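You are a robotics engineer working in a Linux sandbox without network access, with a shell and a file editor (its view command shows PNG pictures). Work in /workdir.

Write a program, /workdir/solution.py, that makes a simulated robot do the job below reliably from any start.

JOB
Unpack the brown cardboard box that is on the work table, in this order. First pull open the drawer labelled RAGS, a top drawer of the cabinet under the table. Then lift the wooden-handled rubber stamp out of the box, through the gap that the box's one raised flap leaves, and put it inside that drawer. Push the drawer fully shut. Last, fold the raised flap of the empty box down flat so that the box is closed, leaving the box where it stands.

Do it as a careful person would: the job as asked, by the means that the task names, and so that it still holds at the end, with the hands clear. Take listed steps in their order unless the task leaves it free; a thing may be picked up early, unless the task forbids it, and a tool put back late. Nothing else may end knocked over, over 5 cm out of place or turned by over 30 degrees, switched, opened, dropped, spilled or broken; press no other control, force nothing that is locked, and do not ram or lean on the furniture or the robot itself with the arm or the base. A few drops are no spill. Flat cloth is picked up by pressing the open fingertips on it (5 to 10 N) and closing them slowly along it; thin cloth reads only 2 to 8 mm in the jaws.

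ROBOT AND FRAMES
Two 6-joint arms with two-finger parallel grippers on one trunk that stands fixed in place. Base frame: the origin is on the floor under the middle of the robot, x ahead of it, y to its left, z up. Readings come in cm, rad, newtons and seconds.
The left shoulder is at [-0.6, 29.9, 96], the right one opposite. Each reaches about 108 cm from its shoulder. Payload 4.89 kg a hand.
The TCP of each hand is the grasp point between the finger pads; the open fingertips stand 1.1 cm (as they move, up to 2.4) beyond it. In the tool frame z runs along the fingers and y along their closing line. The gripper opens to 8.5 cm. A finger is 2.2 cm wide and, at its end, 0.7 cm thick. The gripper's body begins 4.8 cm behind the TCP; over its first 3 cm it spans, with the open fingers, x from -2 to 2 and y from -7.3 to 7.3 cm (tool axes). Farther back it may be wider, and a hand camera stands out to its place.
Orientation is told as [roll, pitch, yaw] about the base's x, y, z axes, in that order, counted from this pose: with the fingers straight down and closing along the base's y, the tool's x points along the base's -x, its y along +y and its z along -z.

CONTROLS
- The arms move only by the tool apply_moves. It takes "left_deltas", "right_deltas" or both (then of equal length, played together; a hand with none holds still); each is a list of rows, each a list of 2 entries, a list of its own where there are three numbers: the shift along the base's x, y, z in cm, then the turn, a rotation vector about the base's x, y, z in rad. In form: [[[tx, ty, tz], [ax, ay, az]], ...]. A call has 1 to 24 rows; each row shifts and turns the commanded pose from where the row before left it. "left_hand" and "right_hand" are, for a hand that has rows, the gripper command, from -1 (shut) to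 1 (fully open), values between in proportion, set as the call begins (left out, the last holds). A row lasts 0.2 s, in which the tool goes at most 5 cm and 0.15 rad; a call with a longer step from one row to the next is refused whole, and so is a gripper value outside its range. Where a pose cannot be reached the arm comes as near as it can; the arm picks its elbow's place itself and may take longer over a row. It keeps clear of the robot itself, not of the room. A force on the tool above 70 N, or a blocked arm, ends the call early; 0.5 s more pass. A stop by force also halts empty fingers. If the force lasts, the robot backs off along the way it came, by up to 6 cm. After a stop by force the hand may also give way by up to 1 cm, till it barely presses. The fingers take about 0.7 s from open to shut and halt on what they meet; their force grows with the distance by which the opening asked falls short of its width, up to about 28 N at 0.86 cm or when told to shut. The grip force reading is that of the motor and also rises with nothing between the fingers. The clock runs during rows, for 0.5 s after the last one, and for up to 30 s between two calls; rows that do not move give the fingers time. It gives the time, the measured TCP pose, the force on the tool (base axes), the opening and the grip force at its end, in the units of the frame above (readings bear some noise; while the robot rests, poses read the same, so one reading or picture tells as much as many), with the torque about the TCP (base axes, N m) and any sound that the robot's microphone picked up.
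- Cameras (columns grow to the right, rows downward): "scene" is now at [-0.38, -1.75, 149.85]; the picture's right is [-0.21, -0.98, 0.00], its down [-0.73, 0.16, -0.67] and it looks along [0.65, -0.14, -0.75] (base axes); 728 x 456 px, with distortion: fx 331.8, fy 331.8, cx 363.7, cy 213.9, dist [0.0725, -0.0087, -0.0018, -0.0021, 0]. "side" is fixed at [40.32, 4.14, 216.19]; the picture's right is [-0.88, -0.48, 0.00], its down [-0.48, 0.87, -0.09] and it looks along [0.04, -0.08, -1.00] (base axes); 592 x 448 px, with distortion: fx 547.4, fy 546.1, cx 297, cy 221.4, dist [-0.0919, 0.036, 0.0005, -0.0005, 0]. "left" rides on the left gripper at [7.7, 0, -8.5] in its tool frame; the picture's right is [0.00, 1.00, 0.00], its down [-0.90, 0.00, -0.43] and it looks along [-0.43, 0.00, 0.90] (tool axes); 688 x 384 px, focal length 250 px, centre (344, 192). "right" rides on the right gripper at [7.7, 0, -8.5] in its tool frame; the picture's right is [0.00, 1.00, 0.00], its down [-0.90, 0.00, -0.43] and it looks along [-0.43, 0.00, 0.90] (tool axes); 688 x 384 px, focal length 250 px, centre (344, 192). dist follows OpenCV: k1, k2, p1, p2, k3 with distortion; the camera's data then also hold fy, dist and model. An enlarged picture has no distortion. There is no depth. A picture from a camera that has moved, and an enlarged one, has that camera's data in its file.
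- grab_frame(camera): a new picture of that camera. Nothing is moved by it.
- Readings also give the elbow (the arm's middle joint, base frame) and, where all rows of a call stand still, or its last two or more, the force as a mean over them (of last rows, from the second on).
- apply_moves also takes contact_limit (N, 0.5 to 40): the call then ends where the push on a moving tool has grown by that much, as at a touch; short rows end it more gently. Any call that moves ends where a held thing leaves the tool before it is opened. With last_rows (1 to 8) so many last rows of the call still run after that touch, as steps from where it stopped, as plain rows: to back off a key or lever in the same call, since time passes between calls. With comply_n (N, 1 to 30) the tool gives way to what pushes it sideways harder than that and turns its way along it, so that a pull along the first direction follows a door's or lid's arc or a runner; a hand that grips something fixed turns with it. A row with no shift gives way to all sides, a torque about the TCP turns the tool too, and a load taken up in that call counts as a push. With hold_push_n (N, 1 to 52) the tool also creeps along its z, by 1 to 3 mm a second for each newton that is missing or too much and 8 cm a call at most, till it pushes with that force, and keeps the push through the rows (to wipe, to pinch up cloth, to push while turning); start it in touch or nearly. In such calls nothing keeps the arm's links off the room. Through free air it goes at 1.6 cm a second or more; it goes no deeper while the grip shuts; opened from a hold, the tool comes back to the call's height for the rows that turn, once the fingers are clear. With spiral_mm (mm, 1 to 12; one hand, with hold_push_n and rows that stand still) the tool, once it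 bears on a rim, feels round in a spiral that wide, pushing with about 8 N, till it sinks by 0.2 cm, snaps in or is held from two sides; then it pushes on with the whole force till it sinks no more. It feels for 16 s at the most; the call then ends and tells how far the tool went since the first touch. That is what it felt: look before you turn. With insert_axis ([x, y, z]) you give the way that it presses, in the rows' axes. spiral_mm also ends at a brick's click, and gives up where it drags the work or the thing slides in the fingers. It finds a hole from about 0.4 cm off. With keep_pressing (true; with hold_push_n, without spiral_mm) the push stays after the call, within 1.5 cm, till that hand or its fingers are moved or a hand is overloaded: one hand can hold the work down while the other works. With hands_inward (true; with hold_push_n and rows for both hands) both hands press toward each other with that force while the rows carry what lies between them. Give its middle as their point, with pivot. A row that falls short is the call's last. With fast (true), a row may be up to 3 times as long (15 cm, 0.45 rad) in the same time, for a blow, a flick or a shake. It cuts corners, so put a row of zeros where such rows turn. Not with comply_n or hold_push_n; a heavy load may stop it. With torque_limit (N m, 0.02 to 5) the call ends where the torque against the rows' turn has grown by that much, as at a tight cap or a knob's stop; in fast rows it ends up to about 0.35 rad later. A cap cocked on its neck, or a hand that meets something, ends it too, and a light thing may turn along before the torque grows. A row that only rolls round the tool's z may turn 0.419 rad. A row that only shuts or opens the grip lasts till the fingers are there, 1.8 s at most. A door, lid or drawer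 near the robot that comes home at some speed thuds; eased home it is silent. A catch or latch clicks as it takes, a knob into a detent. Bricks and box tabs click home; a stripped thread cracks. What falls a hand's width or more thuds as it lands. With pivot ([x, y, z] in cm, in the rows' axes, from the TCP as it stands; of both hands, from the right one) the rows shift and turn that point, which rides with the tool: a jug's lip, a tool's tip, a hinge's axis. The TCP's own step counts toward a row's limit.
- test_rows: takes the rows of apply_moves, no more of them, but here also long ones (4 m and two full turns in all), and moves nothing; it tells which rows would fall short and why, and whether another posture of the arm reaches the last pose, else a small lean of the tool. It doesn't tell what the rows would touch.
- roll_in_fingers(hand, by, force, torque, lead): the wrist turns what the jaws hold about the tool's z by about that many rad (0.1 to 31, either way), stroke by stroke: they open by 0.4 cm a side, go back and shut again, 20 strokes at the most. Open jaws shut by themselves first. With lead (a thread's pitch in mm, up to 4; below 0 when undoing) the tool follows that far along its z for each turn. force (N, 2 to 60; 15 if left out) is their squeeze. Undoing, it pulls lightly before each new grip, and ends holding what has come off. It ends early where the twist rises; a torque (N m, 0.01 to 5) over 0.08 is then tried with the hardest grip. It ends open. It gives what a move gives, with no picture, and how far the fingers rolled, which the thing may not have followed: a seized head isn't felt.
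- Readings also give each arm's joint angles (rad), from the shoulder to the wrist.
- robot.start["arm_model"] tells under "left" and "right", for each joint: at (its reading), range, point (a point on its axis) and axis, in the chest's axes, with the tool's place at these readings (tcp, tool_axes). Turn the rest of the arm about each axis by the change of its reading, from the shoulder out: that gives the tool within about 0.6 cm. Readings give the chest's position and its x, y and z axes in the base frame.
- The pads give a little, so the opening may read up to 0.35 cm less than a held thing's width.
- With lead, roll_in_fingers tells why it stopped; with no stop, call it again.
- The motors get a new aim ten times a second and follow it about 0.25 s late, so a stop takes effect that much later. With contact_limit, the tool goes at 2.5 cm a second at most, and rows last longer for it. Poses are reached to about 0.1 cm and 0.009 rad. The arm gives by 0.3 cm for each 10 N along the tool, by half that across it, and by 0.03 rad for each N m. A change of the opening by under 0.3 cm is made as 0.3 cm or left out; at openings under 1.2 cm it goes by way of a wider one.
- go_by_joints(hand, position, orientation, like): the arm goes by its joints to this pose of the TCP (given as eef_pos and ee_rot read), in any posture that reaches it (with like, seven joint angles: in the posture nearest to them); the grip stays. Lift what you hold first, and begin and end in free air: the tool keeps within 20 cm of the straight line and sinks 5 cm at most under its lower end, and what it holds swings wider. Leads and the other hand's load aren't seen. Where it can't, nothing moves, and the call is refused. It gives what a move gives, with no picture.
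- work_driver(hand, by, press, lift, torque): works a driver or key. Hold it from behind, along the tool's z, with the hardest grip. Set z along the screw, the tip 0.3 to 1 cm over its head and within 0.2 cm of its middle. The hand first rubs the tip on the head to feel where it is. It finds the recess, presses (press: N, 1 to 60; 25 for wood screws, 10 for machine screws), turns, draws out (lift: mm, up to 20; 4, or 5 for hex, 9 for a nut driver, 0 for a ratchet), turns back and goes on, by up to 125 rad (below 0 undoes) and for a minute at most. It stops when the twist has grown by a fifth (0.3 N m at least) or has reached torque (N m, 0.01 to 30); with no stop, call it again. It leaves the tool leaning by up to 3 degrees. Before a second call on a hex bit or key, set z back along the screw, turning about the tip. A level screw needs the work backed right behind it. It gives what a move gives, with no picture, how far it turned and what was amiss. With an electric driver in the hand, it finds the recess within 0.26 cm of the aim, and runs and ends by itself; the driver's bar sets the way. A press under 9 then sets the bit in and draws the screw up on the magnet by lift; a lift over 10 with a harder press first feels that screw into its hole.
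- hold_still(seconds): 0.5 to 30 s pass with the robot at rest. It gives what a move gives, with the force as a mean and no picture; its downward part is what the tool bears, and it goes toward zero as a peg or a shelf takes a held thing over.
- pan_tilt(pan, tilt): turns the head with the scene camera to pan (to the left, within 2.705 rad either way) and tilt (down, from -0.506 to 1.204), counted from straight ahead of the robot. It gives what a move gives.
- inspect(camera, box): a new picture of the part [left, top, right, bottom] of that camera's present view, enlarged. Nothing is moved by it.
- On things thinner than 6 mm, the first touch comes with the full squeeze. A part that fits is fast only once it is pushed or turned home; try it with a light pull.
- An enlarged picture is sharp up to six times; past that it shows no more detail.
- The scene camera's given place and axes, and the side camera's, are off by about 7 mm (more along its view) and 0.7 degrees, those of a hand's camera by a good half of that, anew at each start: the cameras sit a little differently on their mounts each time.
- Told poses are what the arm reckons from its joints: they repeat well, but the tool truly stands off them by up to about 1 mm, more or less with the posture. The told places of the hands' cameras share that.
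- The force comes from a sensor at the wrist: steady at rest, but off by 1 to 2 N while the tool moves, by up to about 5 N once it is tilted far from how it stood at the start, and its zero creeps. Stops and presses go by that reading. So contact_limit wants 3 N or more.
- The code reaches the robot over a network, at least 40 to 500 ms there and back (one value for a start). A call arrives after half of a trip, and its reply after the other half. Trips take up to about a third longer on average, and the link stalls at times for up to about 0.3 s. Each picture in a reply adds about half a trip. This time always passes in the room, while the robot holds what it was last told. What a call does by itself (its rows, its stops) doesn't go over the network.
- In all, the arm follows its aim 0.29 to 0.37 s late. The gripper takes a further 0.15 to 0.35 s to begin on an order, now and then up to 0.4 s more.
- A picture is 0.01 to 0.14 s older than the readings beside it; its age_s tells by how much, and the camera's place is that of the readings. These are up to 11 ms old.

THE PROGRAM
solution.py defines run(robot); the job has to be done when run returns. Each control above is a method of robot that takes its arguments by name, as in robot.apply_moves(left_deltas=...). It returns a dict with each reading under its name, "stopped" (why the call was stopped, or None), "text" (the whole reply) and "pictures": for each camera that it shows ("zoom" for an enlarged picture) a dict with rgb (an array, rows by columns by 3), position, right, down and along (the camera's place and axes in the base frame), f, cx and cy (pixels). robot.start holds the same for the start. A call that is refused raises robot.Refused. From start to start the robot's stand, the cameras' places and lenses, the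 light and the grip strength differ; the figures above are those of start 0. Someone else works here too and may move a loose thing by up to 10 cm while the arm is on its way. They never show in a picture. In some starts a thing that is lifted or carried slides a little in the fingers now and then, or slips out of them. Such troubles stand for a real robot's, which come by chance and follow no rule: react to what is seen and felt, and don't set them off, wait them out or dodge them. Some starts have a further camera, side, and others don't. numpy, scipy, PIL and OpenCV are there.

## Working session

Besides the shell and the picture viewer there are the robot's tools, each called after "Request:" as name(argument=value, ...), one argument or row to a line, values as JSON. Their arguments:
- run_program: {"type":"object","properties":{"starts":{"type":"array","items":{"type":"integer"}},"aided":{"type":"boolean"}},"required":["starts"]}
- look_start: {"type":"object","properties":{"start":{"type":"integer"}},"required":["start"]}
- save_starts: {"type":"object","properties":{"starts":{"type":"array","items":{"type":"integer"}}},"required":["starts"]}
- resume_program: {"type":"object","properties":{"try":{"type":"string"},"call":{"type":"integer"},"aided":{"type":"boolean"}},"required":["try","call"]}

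Start 0 reads:
clock: 0.0
left_eef_pos: [37.6, 9.52, 129.23]
left_ee_rot: [0.0, 0.0, 0.0]
left_wrist_force: [0.0, 0.0, 0.0]
left_moment: [0.0, 0.0, 0.0]
left_opening: 8.52
left_gripper_force: 0.0
left_joint angles: [0.499, -0.068, 0.0, 1.246, 1.176, 1.571, 0.499]
left_elbow: [3.09, 42.8, 138.39]
right_eef_pos: [41.06, -23.69, 129.23]
right_ee_rot: [0.0, 0.0, 0.0]
right_wrist_force: [0.0, 0.0, 0.0]
right_moment: [0.0, 0.0, 0.0]
right_opening: 8.52
right_gripper_force: 0.0
right_joint angles: [0.136, -0.206, 0.0, 1.36, 1.155, 1.571, 0.134]
right_elbow: [-2.69, -42.49, 137.61]
chest position: [0.01, 0.01, 96.0]
chest axes: [[1.0, 0.0, 0.0], [0.0, 1.0, 0.0], [0.0, 0.0, 1.0]]
head pan, tilt: [-0.209, 0.841]
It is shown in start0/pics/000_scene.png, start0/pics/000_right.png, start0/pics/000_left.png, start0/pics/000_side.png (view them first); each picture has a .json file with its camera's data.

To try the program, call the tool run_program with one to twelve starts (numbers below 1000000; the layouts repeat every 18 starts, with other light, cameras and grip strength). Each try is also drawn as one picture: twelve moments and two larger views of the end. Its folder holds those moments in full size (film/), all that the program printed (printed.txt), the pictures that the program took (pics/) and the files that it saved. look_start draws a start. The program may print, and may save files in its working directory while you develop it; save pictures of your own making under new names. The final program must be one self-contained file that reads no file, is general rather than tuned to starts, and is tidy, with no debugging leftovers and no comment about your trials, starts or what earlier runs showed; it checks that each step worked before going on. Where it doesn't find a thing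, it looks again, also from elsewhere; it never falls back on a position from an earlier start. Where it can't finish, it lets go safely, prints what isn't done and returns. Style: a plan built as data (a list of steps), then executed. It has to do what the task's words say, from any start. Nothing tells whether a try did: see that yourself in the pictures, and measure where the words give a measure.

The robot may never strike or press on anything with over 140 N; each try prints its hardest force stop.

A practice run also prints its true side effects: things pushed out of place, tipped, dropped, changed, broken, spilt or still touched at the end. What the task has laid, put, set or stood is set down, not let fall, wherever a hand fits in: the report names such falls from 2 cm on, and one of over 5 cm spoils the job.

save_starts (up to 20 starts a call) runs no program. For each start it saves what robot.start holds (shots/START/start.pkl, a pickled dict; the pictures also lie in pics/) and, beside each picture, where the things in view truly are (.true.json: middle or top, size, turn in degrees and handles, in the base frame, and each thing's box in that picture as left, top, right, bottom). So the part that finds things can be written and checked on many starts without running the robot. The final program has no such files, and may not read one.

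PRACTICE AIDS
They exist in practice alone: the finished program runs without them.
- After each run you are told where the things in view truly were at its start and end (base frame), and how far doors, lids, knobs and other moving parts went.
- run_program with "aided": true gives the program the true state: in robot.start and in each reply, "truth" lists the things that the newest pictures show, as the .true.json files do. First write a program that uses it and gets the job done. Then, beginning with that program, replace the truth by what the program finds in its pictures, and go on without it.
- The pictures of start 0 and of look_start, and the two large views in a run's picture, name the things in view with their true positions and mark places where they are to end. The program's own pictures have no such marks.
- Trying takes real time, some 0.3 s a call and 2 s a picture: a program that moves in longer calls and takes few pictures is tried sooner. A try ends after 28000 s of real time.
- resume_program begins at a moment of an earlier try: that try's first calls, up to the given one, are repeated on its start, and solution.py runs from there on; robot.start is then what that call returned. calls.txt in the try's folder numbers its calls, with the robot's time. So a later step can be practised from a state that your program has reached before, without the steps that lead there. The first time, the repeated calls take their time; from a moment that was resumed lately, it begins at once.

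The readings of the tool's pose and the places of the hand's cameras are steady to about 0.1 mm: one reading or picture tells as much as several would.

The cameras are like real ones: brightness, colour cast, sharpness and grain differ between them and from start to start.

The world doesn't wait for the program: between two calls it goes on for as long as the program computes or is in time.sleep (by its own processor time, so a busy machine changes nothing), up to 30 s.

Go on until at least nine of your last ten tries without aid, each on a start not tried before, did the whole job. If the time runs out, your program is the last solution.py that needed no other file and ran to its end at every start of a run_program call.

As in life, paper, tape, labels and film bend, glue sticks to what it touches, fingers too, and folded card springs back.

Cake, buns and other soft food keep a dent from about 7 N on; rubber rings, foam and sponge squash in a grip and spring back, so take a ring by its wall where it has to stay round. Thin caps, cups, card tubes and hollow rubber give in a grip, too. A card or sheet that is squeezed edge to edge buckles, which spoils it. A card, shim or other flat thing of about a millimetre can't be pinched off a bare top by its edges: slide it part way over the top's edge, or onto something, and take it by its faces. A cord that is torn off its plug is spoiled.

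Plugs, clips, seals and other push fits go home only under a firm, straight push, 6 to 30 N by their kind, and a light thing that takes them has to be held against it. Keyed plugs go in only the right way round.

```bash
cd /workdir; ls -laR . | head -50; cat start0/pics/*.json; nproc; python3 -V; python3 -c "import cv2, numpy, scipy; print(cv2.__version__, numpy.__version__, scipy.__version__)"
```

```text
.:
total 16
drwxr-xr-x  4 agent agent 4096 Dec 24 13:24 .
drwxr-xr-x 22 root  root  4096 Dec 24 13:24 ..
drwxr-xr-x  2 agent agent 4096 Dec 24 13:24 pics
drwxr-xr-x  3 agent agent 4096 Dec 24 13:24 start0

./pics:
total 8
drwxr-xr-x 2 agent agent 4096 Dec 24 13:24 .
drwxr-xr-x 4 agent agent 4096 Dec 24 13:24 ..

./start0:
total 12
drwxr-xr-x 3 agent agent 4096 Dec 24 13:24 .
drwxr-xr-x 4 agent agent 4096 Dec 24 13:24 ..
drwxr-xr-x 2 agent agent 4096 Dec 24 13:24 pics

./start0/pics:
total 1440
drwxr-xr-x 2 agent agent   4096 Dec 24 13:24 .
drwxr-xr-x 3 agent agent   4096 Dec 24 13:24 ..
-rw-r--r-- 1 agent agent    192 Jan  1  1970 000_left.json
-rw-r--r-- 1 agent agent 315055 Jan  1  1970 000_left.png
-rw-r--r-- 1 agent agent    191 Jan  1  1970 000_right.json
-rw-r--r-- 1 agent agent 275058 Jan  1  1970 000_right.png
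-rw-r--r-- 1 agent agent    276 Jan  1  1970 000_scene.json
-rw-r--r-- 1 agent agent 459764 Jan  1  1970 000_scene.png
-rw-r--r-- 1 agent agent    272 Jan  1  1970 000_side.json
-rw-r--r-- 1 agent agent 393005 Jan  1  1970 000_side.png
{"position": [29.94, 9.55, 137.71], "right": [0.0011, 1.0, 0.0009], "down": [0.9033, -0.0014, 0.4291], "along": [0.4291, 0.0003, -0.9033], "f": 250.3, "cx": 344.0, "cy": 192.0, "age_s": 0.044}{"position": [33.39, -23.73, 137.74], "right": [0.0006, 1.0, 0.001], "down": [0.9031, -0.001, 0.4295], "along": [0.4295, 0.0007, -0.9031], "f": 250.3, "cx": 344.0, "cy": 192.0, "age_s": 0.05}{"position": [-0.38, -1.75, 149.85], "right": [-0.2083, -0.9781, 0.0], "down": [-0.7291, 0.1552, -0.6666], "along": [0.652, -0.1388, -0.7454], "f": 331.8, "cx": 363.7, "cy": 213.9, "fy": 331.8, "dist": [0.0725, -0.0087, -0.0018, -0.0021, 0], "model": "radial", "age_s": 0.042}{"position": [40.32, 4.14, 216.19], "right": [-0.875, -0.4841, 0.0], "down": [-0.482, 0.8713, -0.0923], "along": [0.0447, -0.0808, -0.9957], "f": 547.4, "cx": 297.0, "cy": 221.4, "fy": 546.1, "dist": [-0.0919, 0.036, 0.0005, -0.0005, 0], "model": "radial", "age_s": 0.074}2
Python 3.13.15
4.12.0 2.3.5 1.16.1
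```

View /workdir/start0/pics/000_scene.png

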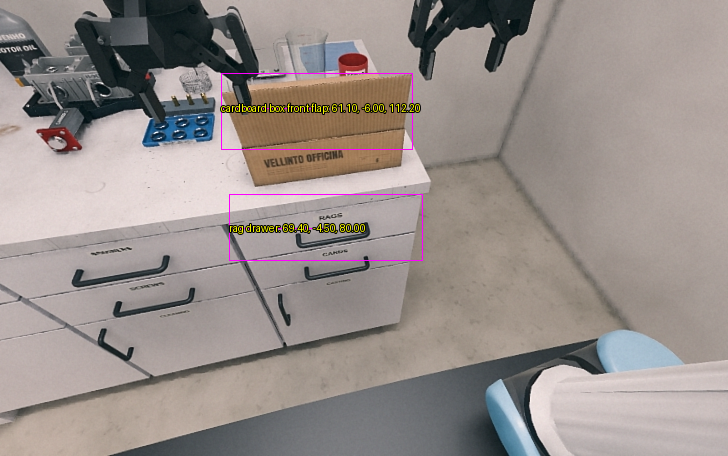

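View /workdir/start0/pics/000_right.png

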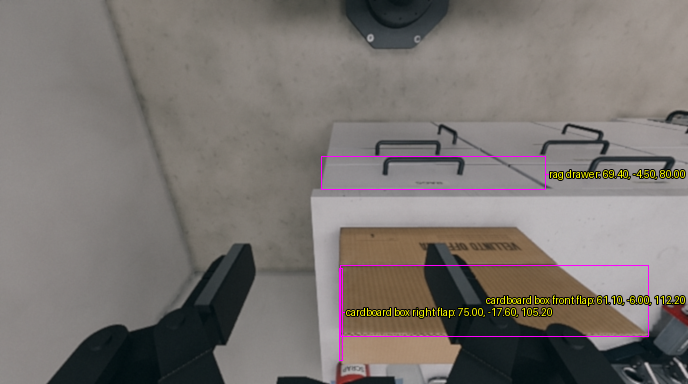

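View /workdir/start0/pics/000_left.png

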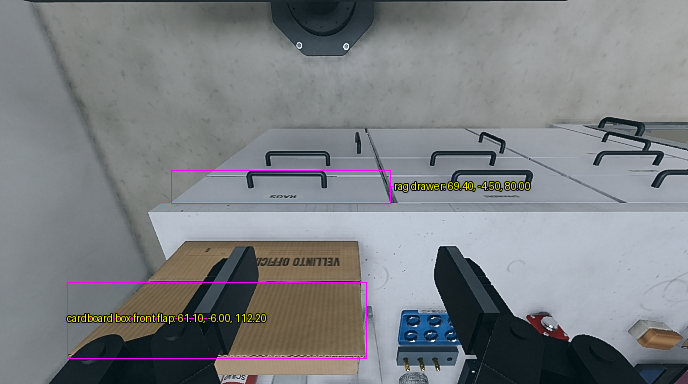

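View /workdir/start0/pics/000_side.png

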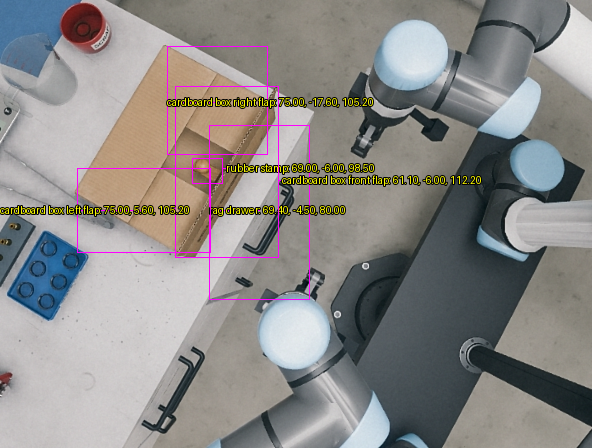

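Request:
save_starts(
  starts=[0,1,2,3,4,5,6,7,8,9,10,11,12,13,14,15,16,17],
)

```text
shots/0: start.pkl, pics/000_scene.true.json, pics/000_right.true.json, pics/000_left.true.json, pics/000_side.true.json
shots/1: start.pkl, pics/000_scene.true.json, pics/000_right.true.json, pics/000_left.true.json, pics/000_side.true.json
shots/2: start.pkl, pics/000_scene.true.json, pics/000_right.true.json, pics/000_left.true.json, pics/000_side.true.json
shots/3: start.pkl, pics/000_scene.true.json, pics/000_right.true.json, pics/000_left.true.json, pics/000_side.true.json
shots/4: start.pkl, pics/000_scene.true.json, pics/000_right.true.json, pics/000_left.true.json, pics/000_side.true.json
shots/5: start.pkl, pics/000_scene.true.json, pics/000_right.true.json, pics/000_left.true.json, pics/000_side.true.json
shots/6: start.pkl, pics/000_scene.true.json, pics/000_right.true.json, pics/000_left.true.json, pics/000_side.true.json
shots/7: start.pkl, pics/000_scene.true.json, pics/000_right.true.json, pics/000_left.true.json, pics/000_side.true.json
shots/8: start.pkl, pics/000_scene.true.json, pics/000_right.true.json, pics/000_left.true.json, pics/000_side.true.json
shots/9: start.pkl, pics/000_scene.true.json, pics/000_right.true.json, pics/000_left.true.json, pics/000_side.true.json
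shots/10: start.pkl, pics/000_scene.true.json, pics/000_right.true.json, pics/000_left.true.json, pics/000_side.true.json
shots/11: start.pkl, pics/000_scene.true.json, pics/000_right.true.json, pics/000_left.true.json, pics/000_side.true.json
shots/12: start.pkl, pics/000_scene.true.json, pics/000_right.true.json, pics/000_left.true.json, pics/000_side.true.json
shots/13: start.pkl, pics/000_scene.true.json, pics/000_right.true.json, pics/000_left.true.json, pics/000_side.true.json
shots/14: start.pkl, pics/000_scene.true.json, pics/000_right.true.json, pics/000_left.true.json, pics/000_side.true.json
shots/15: start.pkl, pics/000_scene.true.json, pics/000_right.true.json, pics/000_left.true.json, pics/000_side.true.json
shots/16: start.pkl, pics/000_scene.true.json, pics/000_right.true.json, pics/000_left.true.json, pics/000_side.true.json
shots/17: start.pkl, pics/000_scene.true.json, pics/000_right.true.json, pics/000_left.true.json, pics/000_side.true.json
```

```bash
cd /workdir; ls shots/0 shots/0/pics; cat shots/0/pics/000_scene.true.json; echo; cat shots/0/pics/000_side.true.json; python3 -c "
import pickle
s=pickle.load(open('shots/0/start.pkl','rb'))
for k,v in s.items():
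    if k=='pictures':
        for c,p in v.items(): print(c,{a:(b if a!='rgb' else b.shape) for a,b in p.items()})
    else: print(repr(k),v)
"
```

```text
shots/0:
pics
start.pkl

shots/0/pics:
000_left.json
000_left.png
000_left.true.json
000_right.json
000_right.png
000_right.true.json
000_scene.json
000_scene.png
000_scene.true.json
000_side.json
000_side.png
000_side.true.json
{"time_s": 0.0, "things": [{"name": "rag drawer", "centre": [69.4, -4.5, 80.0], "handles": [[51.2, -4.5, 81.5]], "moves": "slides", "axis": [-1.0, 0.0, 0.0], "now": 0.0, "shut_open": [0.0, 40.0], "box": [229, 194, 422, 260]}, {"name": "rubber stamp", "centre": [69.0, -6.0, 98.5], "size": [6.2, 3.2, 7.8], "yaw": 0.0, "tilt": 0, "foot_top_z": [94.6, 102.4], "handles": [[69.0, -6.0, 100.7]]}, {"name": "cardboard box front flap", "centre": [61.1, -6.0, 112.2], "handles": [[60.5, -6.0, 118.2]], "moves": "turns", "axis": [0.0, -1.0, 0.0], "pivot": [61.8, -6.0, 105.7], "now": 6.0, "shut_open": [-90.0, 60.0], "box": [221, 73, 412, 149]}, {"name": "cardboard box right flap", "centre": [75.0, -17.6, 105.2], "handles": [[75.0, -11.6, 105.2]], "moves": "turns", "axis": [1.0, 0.0, 0.0], "pivot": [75.0, -24.2, 105.2], "now": -90.0, "shut_open": [-90.0, 60.0]}, {"name": "cardboard box left flap", "centre": [75.0, 5.6, 105.2], "handles": [[75.0, -0.4, 105.2]], "moves": "turns", "axis": [-1.0, 0.0, 0.0], "pivot": [75.0, 12.2, 105.2], "now": -90.0, "shut_open": [-90.0, 60.0]}]}
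{"time_s": 0.0, "things": [{"name": "rag drawer", "centre": [69.4, -4.5, 80.0], "handles": [[51.2, -4.5, 81.5]], "moves": "slides", "axis": [-1.0, 0.0, 0.0], "now": 0.0, "shut_open": [0.0, 40.0], "box": [209, 125, 309, 299]}, {"name": "rubber stamp", "centre": [69.0, -6.0, 98.5], "size": [6.2, 3.2, 7.8], "yaw": 0.0, "tilt": 0, "foot_top_z": [94.6, 102.4], "handles": [[69.0, -6.0, 100.7]], "box": [192, 158, 222, 183]}, {"name": "cardboard box front flap", "centre": [61.1, -6.0, 112.2], "handles": [[60.5, -6.0, 118.2]], "moves": "turns", "axis": [0.0, -1.0, 0.0], "pivot": [61.8, -6.0, 105.7], "now": 6.0, "shut_open": [-90.0, 60.0], "box": [175, 86, 278, 257]}, {"name": "cardboard box right flap", "centre": [75.0, -17.6, 105.2], "handles": [[75.0, -11.6, 105.2]], "moves": "turns", "axis": [1.0, 0.0, 0.0], "pivot": [75.0, -24.2, 105.2], "now": -90.0, "shut_open": [-90.0, 60.0], "box": [167, 46, 267, 154]}, {"name": "cardboard box left flap", "centre": [75.0, 5.6, 105.2], "handles": [[75.0, -0.4, 105.2]], "moves": "turns", "axis": [-1.0, 0.0, 0.0], "pivot": [75.0, 12.2, 105.2], "now": -90.0, "shut_open": [-90.0, 60.0], "box": [77, 168, 210, 252]}]}'stopped' None
'text' clock: 0.0
left_eef_pos: [37.6, 9.52, 129.23]
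left_ee_rot: [0.0, 0.0, 0.0]
left_wrist_force: [0.0, 0.0, 0.0]
left_moment: [0.0, 0.0, 0.0]
left_opening: 8.52
left_gripper_force: 0.0
left_joint angles: [0.499, -0.068, 0.0, 1.246, 1.176, 1.571, 0.499]
left_elbow: [3.09, 42.8, 138.39]
right_eef_pos: [41.06, -23.69, 129.23]
right_ee_rot: [0.0, 0.0, 0.0]
right_wrist_force: [0.0, 0.0, 0.0]
right_moment: [0.0, 0.0, 0.0]
right_opening: 8.52
right_gripper_force: 0.0
right_joint angles: [0.136, -0.206, 0.0, 1.36, 1.155, 1.571, 0.134]
right_elbow: [-2.69, -42.49, 137.61]
chest position: [0.01, 0.01, 96.0]
chest axes: [[1.0, 0.0, 0.0], [0.0, 1.0, 0.0], [0.0, 0.0, 1.0]]
head pan, tilt: [-0.209, 0.841]
'clock' 0.0
'left_eef_pos' [37.6, 9.52, 129.23]
'left_ee_rot' [0.0, 0.0, 0.0]
'left_wrist_force' [0.0, 0.0, 0.0]
'left_moment' [0.0, 0.0, 0.0]
'left_opening' 8.52
'left_gripper_force' 0.0
'left_joint angles' [0.499, -0.068, 0.0, 1.246, 1.176, 1.571, 0.499]
'left_elbow' [3.09, 42.8, 138.39]
'right_eef_pos' [41.06, -23.69, 129.23]
'right_ee_rot' [0.0, 0.0, 0.0]
'right_wrist_force' [0.0, 0.0, 0.0]
'right_moment' [0.0, 0.0, 0.0]
'right_opening' 8.52
'right_gripper_force' 0.0
'right_joint angles' [0.136, -0.206, 0.0, 1.36, 1.155, 1.571, 0.134]
'right_elbow' [-2.69, -42.49, 137.61]
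'chest position' [0.01, 0.01, 96.0]
'chest axes' [[1.0, 0.0, 0.0], [0.0, 1.0, 0.0], [0.0, 0.0, 1.0]]
'head pan, tilt' [-0.209, 0.841]
scene {'position': array([ -0.38,  -1.75, 149.85]), 'right': array([-0.2083, -0.9781,  0.    ]), 'down': array([-0.7291,  0.1552, -0.6666]), 'along': array([ 0.652 , -0.1388, -0.7454]), 'f': 331.8, 'cx': 363.7, 'cy': 213.9, 'fy': 331.8, 'dist': array([ 0.0725, -0.0087, -0.0018, -0.0021,  0.    ]), 'model': 'radial', 'age_s': 0.042, 'rgb': (456, 728, 3)}
right {'position': array([ 33.39, -23.73, 137.74]), 'right': array([6.e-04, 1.e+00, 1.e-03]), 'down': array([ 0.9031, -0.001 ,  0.4295]), 'along': array([ 4.295e-01,  7.000e-04, -9.031e-01]), 'f': 250.3, 'cx': 344.0, 'cy': 192.0, 'age_s': 0.05, 'rgb': (384, 688, 3)}
left {'position': array([ 29.94,   9.55, 137.71]), 'right': array([1.1e-03, 1.0e+00, 9.0e-04]), 'down': array([ 0.9033, -0.0014,  0.4291]), 'along': array([ 4.291e-01,  3.000e-04, -9.033e-01]), 'f': 250.3, 'cx': 344.0, 'cy': 192.0, 'age_s': 0.044, 'rgb': (384, 688, 3)}
side {'position': array([ 40.32,   4.14, 216.19]), 'right': array([-0.875 , -0.4841,  0.    ]), 'down': array([-0.482 ,  0.8713, -0.0923]), 'along': array([ 0.0447, -0.0808, -0.9957]), 'f': 547.4, 'cx': 297.0, 'cy': 221.4, 'fy': 546.1, 'dist': array([-0.0919,  0.036 ,  0.0005, -0.0005,  0.    ]), 'model': 'radial', 'age_s': 0.074, 'rgb': (448, 592, 3)}
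'arm_model' {'left': {'at': [0.49847, -0.06824, 0.0, 1.24564, 1.1767, 1.5708, 0.49847], 'range': [[-2.96706, 2.96706], [-1.65806, 1.95477], [0.0, 0.0], [0.03491, 2.86234], [-1.15192, 4.76475], [-2.96706, 2.96706], [-3.05433, 3.05433]], 'point': [[6.0, 42.0, 0.0], [-0.6, 29.88, 0.0], [-0.6, 29.88, 0.0], [3.12, 42.77, 42.4], [34.92, 25.46, 57.43], [28.85, 14.31, 57.43], [37.62, 9.53, 47.42]], 'axis': [[0.0, 0.0, -1.0], [0.4781, 0.8783, 0.0], [0.0, 0.0, 0.0], [0.4781, 0.8783, 0.0], [-0.4781, -0.8783, 0.0], [0.8783, -0.4781, -0.0007], [0.0006, -0.0004, 1.0]], 'slides': [False, False, False, False, False, False, False], 'tcp': [37.61, 9.53, 33.22], 'tool_axes': [[-1.0, 0.0001, 0.0006], [0.0001, 1.0, 0.0004], [-0.0006, 0.0004, -1.0]]}, 'right': {'at': [0.13544, -0.20543, 0.0, 1.36048, 1.15488, 1.5708, 0.13509], 'range': [[-2.96706, 2.96706], [-1.65806, 1.95477], [0.0, 0.0], [0.03491, 2.86234], [-1.15192, 4.76475], [-2.96706, 2.96706], [-3.05433, 3.05433]], 'point': [[6.0, -42.0, 0.0], [4.14, -28.33, 0.0], [4.14, -28.33, 0.0], [-2.68, -42.48, 41.61], [32.85, -37.63, 57.44], [31.13, -25.05, 57.44], [41.04, -23.7, 47.44]], 'axis': [[0.0, 0.0, 1.0], [-0.1351, 0.9908, 0.0], [0.0, 0.0, 0.0], [-0.1351, 0.9908, 0.0], [0.1351, -0.9908, 0.0], [-0.9908, -0.1351, 0.0002], [-0.0002, -0.0001, -1.0]], 'slides': [False, False, False, False, False, False, False], 'tcp': [41.04, -23.7, 33.23], 'tool_axes': [[-1.0, -0.0004, 0.0002], [-0.0004, 1.0, -0.0001], [-0.0002, -0.0001, -1.0]]}}
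```

```bash
cd /workdir; cat > summ.py <<'E'
import pickle,json,glob,sys,os
for i in sorted(int(x) for x in os.listdir('shots')):
    s=pickle.load(open(f'shots/{i}/start.pkl','rb'))
    T={}
    for f in glob.glob(f'shots/{i}/pics/*.true.json'):
        for t in json.load(open(f))['things']: T[t['name']]=t
    print('---',i,list(s['pictures']),s['left_eef_pos'],s['right_eef_pos'],s['head pan, tilt'],s['chest position'], s['pictures']['scene']['position'],s['pictures']['scene']['f'])
    for n,t in T.items():
        print('   ',n,{k:v for k,v in t.items() if k not in('name','box','moves')})
E
python3 summ.py
cat > mont.py <<'E'
import sys,cv2,numpy as np
def mont(files,out,cols=3,w=None):
    ims=[cv2.imread(f) for f in files]
    if w: ims=[cv2.resize(i,(w,int(i.shape[0]*w/i.shape[1])),interpolation=cv2.INTER_AREA) for i in ims]
    H=max(i.shape[0] for i in ims);W=max(i.shape[1] for i in ims)
    rows=(len(ims)+cols-1)//cols
    M=np.zeros((rows*H,cols*W,3),np.uint8)
    for k,i in enumerate(ims):
        M[k//cols*H:k//cols*H+i.shape[0],k%cols*W:k%cols*W+i.shape[1]]=i
        cv2.putText(M,files[k][-34:],(k%cols*W+3,k//cols*H+14),0,0.45,(0,0,255),1)
    cv2.imwrite(out,M)
if __name__=='__main__':
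    mont(sys.argv[4:],sys.argv[1],int(sys.argv[2]),int(sys.argv[3]) or None)
E
python3 mont.py /tmp/a.png 3 0 shots/{1,2,3,4,5,6,7,8,9}/pics/000_scene.png;python3 mont.py /tmp/b.png 3 0 shots/{10,11,12,13,14,15,16,17,0}/pics/000_scene.png
```

```text
--- 0 ['scene', 'right', 'left', 'side'] [37.6, 9.52, 129.23] [41.06, -23.69, 129.23] [-0.209, 0.841] [0.01, 0.01, 96.0] [ -0.38  -1.75 149.85] 331.8
    rag drawer {'centre': [69.4, -4.5, 80.0], 'handles': [[51.2, -4.5, 81.5]], 'axis': [-1.0, 0.0, 0.0], 'now': 0.0, 'shut_open': [0.0, 40.0]}
    rubber stamp {'centre': [69.0, -6.0, 98.5], 'size': [6.2, 3.2, 7.8], 'yaw': 0.0, 'tilt': 0, 'foot_top_z': [94.6, 102.4], 'handles': [[69.0, -6.0, 100.7]]}
    cardboard box front flap {'centre': [61.1, -6.0, 112.2], 'handles': [[60.5, -6.0, 118.2]], 'axis': [0.0, -1.0, 0.0], 'pivot': [61.8, -6.0, 105.7], 'now': 6.0, 'shut_open': [-90.0, 60.0]}
    cardboard box right flap {'centre': [75.0, -17.6, 105.2], 'handles': [[75.0, -11.6, 105.2]], 'axis': [1.0, 0.0, 0.0], 'pivot': [75.0, -24.2, 105.2], 'now': -90.0, 'shut_open': [-90.0, 60.0]}
    cardboard box left flap {'centre': [75.0, 5.6, 105.2], 'handles': [[75.0, -0.4, 105.2]], 'axis': [-1.0, 0.0, 0.0], 'pivot': [75.0, 12.2, 105.2], 'now': -90.0, 'shut_open': [-90.0, 60.0]}
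--- 1 ['scene', 'right', 'left', 'side'] [37.77, 8.81, 129.28] [32.57, -21.12, 131.7] [0.119, 0.967] [0.02, -0.01, 96.0] [ -1.02   0.9  148.84] 282.0
    rag drawer {'centre': [64.4, -4.5, 80.0], 'handles': [[46.2, -4.5, 81.5]], 'axis': [-1.0, 0.0, 0.0], 'now': 0.0, 'shut_open': [0.0, 40.0]}
    rubber stamp {'centre': [64.0, -6.0, 98.5], 'size': [6.2, 3.2, 7.8], 'yaw': 0.0, 'tilt': 0, 'foot_top_z': [94.6, 102.4], 'handles': [[64.0, -6.0, 100.7]]}
    cardboard box front flap {'centre': [56.1, -6.0, 112.2], 'handles': [[55.5, -6.0, 118.2]], 'axis': [0.0, -1.0, 0.0], 'pivot': [56.8, -6.0, 105.7], 'now': 6.0, 'shut_open': [-90.0, 60.0]}
    cardboard box left flap {'centre': [70.0, 5.6, 105.2], 'handles': [[70.0, -0.4, 105.2]], 'axis': [-1.0, 0.0, 0.0], 'pivot': [70.0, 12.2, 105.2], 'now': -90.0, 'shut_open': [-90.0, 60.0]}
--- 2 ['scene', 'right', 'left', 'side'] [35.87, 14.92, 129.26] [36.0, -14.48, 129.24] [0.106, 0.829] [0.0, 0.0, 96.0] [ -0.17   0.91 149.95] 375.1
    rag drawer {'centre': [74.4, -4.5, 80.0], 'handles': [[56.2, -4.5, 81.5]], 'axis': [-1.0, 0.0, 0.0], 'now': 0.0, 'shut_open': [0.0, 40.0]}
    rubber stamp {'centre': [74.0, -6.0, 98.5], 'size': [6.2, 3.2, 7.8], 'yaw': 0.0, 'tilt': 0, 'foot_top_z': [94.6, 102.4], 'handles': [[74.0, -6.0, 100.7]]}
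    cardboard box front flap {'centre': [66.1, -6.0, 112.2], 'handles': [[65.5, -6.0, 118.2]], 'axis': [0.0, -1.0, 0.0], 'pivot': [66.8, -6.0, 105.7], 'now': 6.0, 'shut_open': [-90.0, 60.0]}
--- 3 ['scene', 'right', 'left', 'side'] [35.29, 16.22, 129.18] [36.86, -11.78, 129.22] [-0.035, 0.848] [0.0, 0.0, 96.0] [ -0.24  -0.29 149.78] 283.2
    rag drawer {'centre': [74.4, 5.5, 80.0], 'handles': [[56.2, 5.5, 81.5]], 'axis': [-1.0, 0.0, 0.0], 'now': 0.0, 'shut_open': [0.0, 40.0]}
    rubber stamp {'centre': [74.0, 4.0, 98.5], 'size': [6.2, 3.2, 7.8], 'yaw': 0.0, 'tilt': 0, 'foot_top_z': [94.6, 102.4], 'handles': [[74.0, 4.0, 100.7]]}
    cardboard box front flap {'centre': [66.1, 4.0, 112.2], 'handles': [[65.5, 4.0, 118.2]], 'axis': [0.0, -1.0, 0.0], 'pivot': [66.8, 4.0, 105.7], 'now': 6.0, 'shut_open': [-90.0, 60.0]}
--- 4 ['scene', 'right', 'left', 'side'] [35.74, 15.17, 129.25] [35.43, -15.86, 131.54] [-0.251, 0.845] [0.0, 0.0, 96.0] [ -0.48  -2.08 149.82] 362.1
    rag drawer {'centre': [69.4, -4.5, 80.0], 'handles': [[51.2, -4.5, 81.5]], 'axis': [-1.0, 0.0, 0.0], 'now': 0.0, 'shut_open': [0.0, 40.0]}
    rubber stamp {'centre': [69.0, -6.0, 98.5], 'size': [6.2, 3.2, 7.8], 'yaw': 0.0, 'tilt': 0, 'foot_top_z': [94.6, 102.4], 'handles': [[69.0, -6.0, 100.7]]}
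    cardboard box front flap {'centre': [61.1, -6.0, 112.2], 'handles': [[60.5, -6.0, 118.2]], 'axis': [0.0, -1.0, 0.0], 'pivot': [61.8, -6.0, 105.7], 'now': 6.0, 'shut_open': [-90.0, 60.0]}
--- 5 ['scene', 'right', 'left', 'side'] [37.82, 8.82, 129.31] [34.74, -17.3, 129.21] [-0.236, 0.876] [-0.01, -0.01, 96.01] [ -0.63  -1.91 149.55] 364.8
    rag drawer {'centre': [64.4, -4.5, 80.0], 'handles': [[46.2, -4.5, 81.5]], 'axis': [-1.0, 0.0, 0.0], 'now': 0.0, 'shut_open': [0.0, 40.0]}
    rubber stamp {'centre': [64.0, -6.0, 98.5], 'size': [6.2, 3.2, 7.8], 'yaw': 0.0, 'tilt': 0, 'foot_top_z': [94.6, 102.4], 'handles': [[64.0, -6.0, 100.7]]}
    cardboard box front flap {'centre': [56.1, -6.0, 112.2], 'handles': [[55.5, -6.0, 118.2]], 'axis': [0.0, -1.0, 0.0], 'pivot': [56.8, -6.0, 105.7], 'now': 6.0, 'shut_open': [-90.0, 60.0]}
    cardboard box left flap {'centre': [70.0, 5.6, 105.2], 'handles': [[70.0, -0.4, 105.2]], 'axis': [-1.0, 0.0, 0.0], 'pivot': [70.0, 12.2, 105.2], 'now': -90.0, 'shut_open': [-90.0, 60.0]}
    cardboard box right flap {'centre': [70.0, -17.6, 105.2], 'handles': [[70.0, -11.6, 105.2]], 'axis': [1.0, 0.0, 0.0], 'pivot': [70.0, -24.2, 105.2], 'now': -90.0, 'shut_open': [-90.0, 60.0]}
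--- 6 ['scene', 'right', 'left', 'side'] [36.91, 11.91, 135.49] [36.0, -14.44, 134.5] [0.112, 0.824] [0.01, -0.0, 95.99] [ -0.15   0.95 149.99] 347.3
    rag drawer {'centre': [74.4, -4.5, 80.0], 'handles': [[56.2, -4.5, 81.5]], 'axis': [-1.0, 0.0, 0.0], 'now': 0.0, 'shut_open': [0.0, 40.0]}
    rubber stamp {'centre': [74.0, -6.0, 98.5], 'size': [6.2, 3.2, 7.8], 'yaw': 0.0, 'tilt': 0, 'foot_top_z': [94.6, 102.4], 'handles': [[74.0, -6.0, 100.7]]}
    cardboard box front flap {'centre': [66.1, -6.0, 112.2], 'handles': [[65.5, -6.0, 118.2]], 'axis': [0.0, -1.0, 0.0], 'pivot': [66.8, -6.0, 105.7], 'now': 6.0, 'shut_open': [-90.0, 60.0]}
--- 7 ['scene', 'right', 'left', 'side'] [34.26, 18.24, 129.3] [37.7, -9.21, 129.22] [-0.101, 0.827] [0.01, 0.0, 96.01] [ -0.16  -0.87 149.97] 293.8
    rag drawer {'centre': [74.4, 5.5, 80.0], 'handles': [[56.2, 5.5, 81.5]], 'axis': [-1.0, 0.0, 0.0], 'now': 0.0, 'shut_open': [0.0, 40.0]}
    rubber stamp {'centre': [74.0, 4.0, 98.5], 'size': [6.2, 3.2, 7.8], 'yaw': 0.0, 'tilt': 0, 'foot_top_z': [94.6, 102.4], 'handles': [[74.0, 4.0, 100.7]]}
    cardboard box front flap {'centre': [66.1, 4.0, 112.2], 'handles': [[65.5, 4.0, 118.2]], 'axis': [0.0, -1.0, 0.0], 'pivot': [66.8, 4.0, 105.7], 'now': 6.0, 'shut_open': [-90.0, 60.0]}
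--- 8 ['scene', 'right', 'left', 'side'] [37.31, 10.66, 129.25] [41.06, -23.7, 129.24] [-0.262, 0.826] [-0.0, -0.02, 95.98] [ -0.39  -2.2  149.98] 380.1
    rag drawer {'centre': [69.4, -4.5, 80.0], 'handles': [[51.2, -4.5, 81.5]], 'axis': [-1.0, 0.0, 0.0], 'now': 0.0, 'shut_open': [0.0, 40.0]}
    rubber stamp {'centre': [69.0, -6.0, 98.5], 'size': [6.2, 3.2, 7.8], 'yaw': 0.0, 'tilt': 0, 'foot_top_z': [94.6, 102.4], 'handles': [[69.0, -6.0, 100.7]]}
    cardboard box front flap {'centre': [61.1, -6.0, 112.2], 'handles': [[60.5, -6.0, 118.2]], 'axis': [0.0, -1.0, 0.0], 'pivot': [61.8, -6.0, 105.7], 'now': 6.0, 'shut_open': [-90.0, 60.0]}
    cardboard box right flap {'centre': [75.0, -17.6, 105.2], 'handles': [[75.0, -11.6, 105.2]], 'axis': [1.0, 0.0, 0.0], 'pivot': [75.0, -24.2, 105.2], 'now': -90.0, 'shut_open': [-90.0, 60.0]}
    cardboard box left flap {'centre': [75.0, 5.6, 105.2], 'handles': [[75.0, -0.4, 105.2]], 'axis': [-1.0, 0.0, 0.0], 'pivot': [75.0, 12.2, 105.2], 'now': -90.0, 'shut_open': [-90.0, 60.0]}
--- 9 ['scene', 'right', 'left', 'side'] [37.48, 10.09, 129.25] [34.86, -17.01, 129.25] [-0.159, 0.902] [0.03, -0.01, 96.02] [ -0.59  -1.29 149.27] 377.3
    rag drawer {'centre': [64.4, -4.5, 80.0], 'handles': [[46.2, -4.5, 81.5]], 'axis': [-1.0, 0.0, 0.0], 'now': 0.0, 'shut_open': [0.0, 40.0]}
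    rubber stamp {'centre': [64.0, -6.0, 98.5], 'size': [6.2, 3.2, 7.8], 'yaw': 0.0, 'tilt': 0, 'foot_top_z': [94.6, 102.4], 'handles': [[64.0, -6.0, 100.7]]}
    cardboard box front flap {'centre': [56.1, -6.0, 112.2], 'handles': [[55.5, -6.0, 118.2]], 'axis': [0.0, -1.0, 0.0], 'pivot': [56.8, -6.0, 105.7], 'now': 6.0, 'shut_open': [-90.0, 60.0]}
    cardboard box left flap {'centre': [70.0, 5.6, 105.2], 'handles': [[70.0, -0.4, 105.2]], 'axis': [-1.0, 0.0, 0.0], 'pivot': [70.0, 12.2, 105.2], 'now': -90.0, 'shut_open': [-90.0, 60.0]}
    cardboard box right flap {'centre': [70.0, -17.6, 105.2], 'handles': [[70.0, -11.6, 105.2]], 'axis': [1.0, 0.0, 0.0], 'pivot': [70.0, -24.2, 105.2], 'now': -90.0, 'shut_open': [-90.0, 60.0]}
--- 10 ['scene', 'right', 'left', 'side'] [36.58, 13.01, 129.2] [41.38, -23.17, 129.2] [-0.223, 0.848] [-0.0, 0.0, 96.0] [ -0.45  -1.85 149.79] 333.8
    rag drawer {'centre': [74.4, -4.5, 80.0], 'handles': [[56.2, -4.5, 81.5]], 'axis': [-1.0, 0.0, 0.0], 'now': 0.0, 'shut_open': [0.0, 40.0]}
    rubber stamp {'centre': [74.0, -6.0, 98.5], 'size': [6.2, 3.2, 7.8], 'yaw': 0.0, 'tilt': 0, 'foot_top_z': [94.6, 102.4], 'handles': [[74.0, -6.0, 100.7]]}
    cardboard box front flap {'centre': [66.1, -6.0, 112.2], 'handles': [[65.5, -6.0, 118.2]], 'axis': [0.0, -1.0, 0.0], 'pivot': [66.8, -6.0, 105.7], 'now': 6.0, 'shut_open': [-90.0, 60.0]}
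--- 11 ['scene', 'right', 'left', 'side'] [41.16, 23.69, 129.24] [35.96, -14.53, 135.55] [0.136, 0.759] [0.01, -0.01, 96.0] [  0.16   1.21 150.56] 360.8
    rag drawer {'centre': [74.4, 5.5, 80.0], 'handles': [[56.2, 5.5, 81.5]], 'axis': [-1.0, 0.0, 0.0], 'now': 0.0, 'shut_open': [0.0, 40.0]}
    rubber stamp {'centre': [74.0, 4.0, 98.5], 'size': [6.2, 3.2, 7.8], 'yaw': 0.0, 'tilt': 0, 'foot_top_z': [94.6, 102.4], 'handles': [[74.0, 4.0, 100.7]]}
    cardboard box front flap {'centre': [66.1, 4.0, 112.2], 'handles': [[65.5, 4.0, 118.2]], 'axis': [0.0, -1.0, 0.0], 'pivot': [66.8, 4.0, 105.7], 'now': 6.0, 'shut_open': [-90.0, 60.0]}
--- 12 ['scene', 'right', 'left', 'side'] [36.14, 14.19, 129.25] [40.94, -23.96, 129.2] [-0.063, 0.843] [-0.0, -0.0, 95.99] [ -0.21  -0.53 149.84] 347.7
    rag drawer {'centre': [69.4, -4.5, 80.0], 'handles': [[51.2, -4.5, 81.5]], 'axis': [-1.0, 0.0, 0.0], 'now': 0.0, 'shut_open': [0.0, 40.0]}
    rubber stamp {'centre': [69.0, -6.0, 98.5], 'size': [6.2, 3.2, 7.8], 'yaw': 0.0, 'tilt': 0, 'foot_top_z': [94.6, 102.4], 'handles': [[69.0, -6.0, 100.7]]}
    cardboard box front flap {'centre': [61.1, -6.0, 112.2], 'handles': [[60.5, -6.0, 118.2]], 'axis': [0.0, -1.0, 0.0], 'pivot': [61.8, -6.0, 105.7], 'now': 6.0, 'shut_open': [-90.0, 60.0]}
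    cardboard box right flap {'centre': [75.0, -17.6, 105.2], 'handles': [[75.0, -11.6, 105.2]], 'axis': [1.0, 0.0, 0.0], 'pivot': [75.0, -24.2, 105.2], 'now': -90.0, 'shut_open': [-90.0, 60.0]}
--- 13 ['scene', 'right', 'left', 'side'] [36.91, 12.01, 134.25] [35.77, -15.03, 129.26] [-0.271, 0.89] [0.0, 0.02, 95.99] [ -0.77  -2.18 149.45] 333.4
    rag drawer {'centre': [64.4, -4.5, 80.0], 'handles': [[46.2, -4.5, 81.5]], 'axis': [-1.0, 0.0, 0.0], 'now': 0.0, 'shut_open': [0.0, 40.0]}
    rubber stamp {'centre': [64.0, -6.0, 98.5], 'size': [6.2, 3.2, 7.8], 'yaw': 0.0, 'tilt': 0, 'foot_top_z': [94.6, 102.4], 'handles': [[64.0, -6.0, 100.7]]}
    cardboard box front flap {'centre': [56.1, -6.0, 112.2], 'handles': [[55.5, -6.0, 118.2]], 'axis': [0.0, -1.0, 0.0], 'pivot': [56.8, -6.0, 105.7], 'now': 6.0, 'shut_open': [-90.0, 60.0]}
    cardboard box right flap {'centre': [70.0, -17.6, 105.2], 'handles': [[70.0, -11.6, 105.2]], 'axis': [1.0, 0.0, 0.0], 'pivot': [70.0, -24.2, 105.2], 'now': -90.0, 'shut_open': [-90.0, 60.0]}
    cardboard box left flap {'centre': [70.0, 5.6, 105.2], 'handles': [[70.0, -0.4, 105.2]], 'axis': [-1.0, 0.0, 0.0], 'pivot': [70.0, 12.2, 105.2], 'now': -90.0, 'shut_open': [-90.0, 60.0]}
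--- 14 ['scene', 'right', 'left', 'side'] [36.81, 12.06, 134.99] [35.64, -15.29, 135.59] [-0.25, 0.846] [-0.01, -0.0, 95.99] [ -0.49  -2.07 149.8 ] 346.4
    rag drawer {'centre': [74.4, -4.5, 80.0], 'handles': [[56.2, -4.5, 81.5]], 'axis': [-1.0, 0.0, 0.0], 'now': 0.0, 'shut_open': [0.0, 40.0]}
    rubber stamp {'centre': [74.0, -6.0, 98.5], 'size': [6.2, 3.2, 7.8], 'yaw': 0.0, 'tilt': 0, 'foot_top_z': [94.6, 102.4], 'handles': [[74.0, -6.0, 100.7]]}
    cardboard box front flap {'centre': [66.1, -6.0, 112.2], 'handles': [[65.5, -6.0, 118.2]], 'axis': [0.0, -1.0, 0.0], 'pivot': [66.8, -6.0, 105.7], 'now': 6.0, 'shut_open': [-90.0, 60.0]}
--- 15 ['scene', 'right', 'left', 'side'] [33.71, 19.22, 136.28] [35.52, -15.69, 134.04] [0.164, 0.838] [0.01, 0.01, 96.01] [ -0.29   1.38 149.88] 291.3
    rag drawer {'centre': [74.4, 5.5, 80.0], 'handles': [[56.2, 5.5, 81.5]], 'axis': [-1.0, 0.0, 0.0], 'now': 0.0, 'shut_open': [0.0, 40.0]}
    rubber stamp {'centre': [74.0, 4.0, 98.5], 'size': [6.2, 3.2, 7.8], 'yaw': 0.0, 'tilt': 0, 'foot_top_z': [94.6, 102.4], 'handles': [[74.0, 4.0, 100.7]]}
    cardboard box front flap {'centre': [66.1, 4.0, 112.2], 'handles': [[65.5, 4.0, 118.2]], 'axis': [0.0, -1.0, 0.0], 'pivot': [66.8, 4.0, 105.7], 'now': 6.0, 'shut_open': [-90.0, 60.0]}
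--- 16 ['scene', 'right', 'left', 'side'] [37.8, 8.8, 129.25] [34.03, -18.7, 134.97] [0.113, 0.817] [0.01, 0.02, 96.0] [-1.1000e-01  9.7000e-01  1.5006e+02] 302.2
    rag drawer {'centre': [74.4, -4.5, 80.0], 'handles': [[56.2, -4.5, 81.5]], 'axis': [-1.0, 0.0, 0.0], 'now': 0.0, 'shut_open': [0.0, 40.0]}
    rubber stamp {'centre': [74.0, -6.0, 98.5], 'size': [6.2, 3.2, 7.8], 'yaw': 0.0, 'tilt': 0, 'foot_top_z': [94.6, 102.4], 'handles': [[74.0, -6.0, 100.7]]}
    cardboard box front flap {'centre': [66.1, -6.0, 112.2], 'handles': [[65.5, -6.0, 118.2]], 'axis': [0.0, -1.0, 0.0], 'pivot': [66.8, -6.0, 105.7], 'now': 6.0, 'shut_open': [-90.0, 60.0]}
--- 17 ['scene', 'right', 'left', 'side'] [36.1, 14.36, 135.55] [36.59, -12.86, 135.5] [-0.145, 0.733] [0.0, 0.0, 96.0] [  0.27  -1.29 150.79] 301.9
    rag drawer {'centre': [74.4, 5.5, 80.0], 'handles': [[56.2, 5.5, 81.5]], 'axis': [-1.0, 0.0, 0.0], 'now': 0.0, 'shut_open': [0.0, 40.0]}
    rubber stamp {'centre': [74.0, 4.0, 98.5], 'size': [6.2, 3.2, 7.8], 'yaw': 0.0, 'tilt': 0, 'foot_top_z': [94.6, 102.4], 'handles': [[74.0, 4.0, 100.7]]}
    cardboard box front flap {'centre': [66.1, 4.0, 112.2], 'handles': [[65.5, 4.0, 118.2]], 'axis': [0.0, -1.0, 0.0], 'pivot': [66.8, 4.0, 105.7], 'now': 6.0, 'shut_open': [-90.0, 60.0]}
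```

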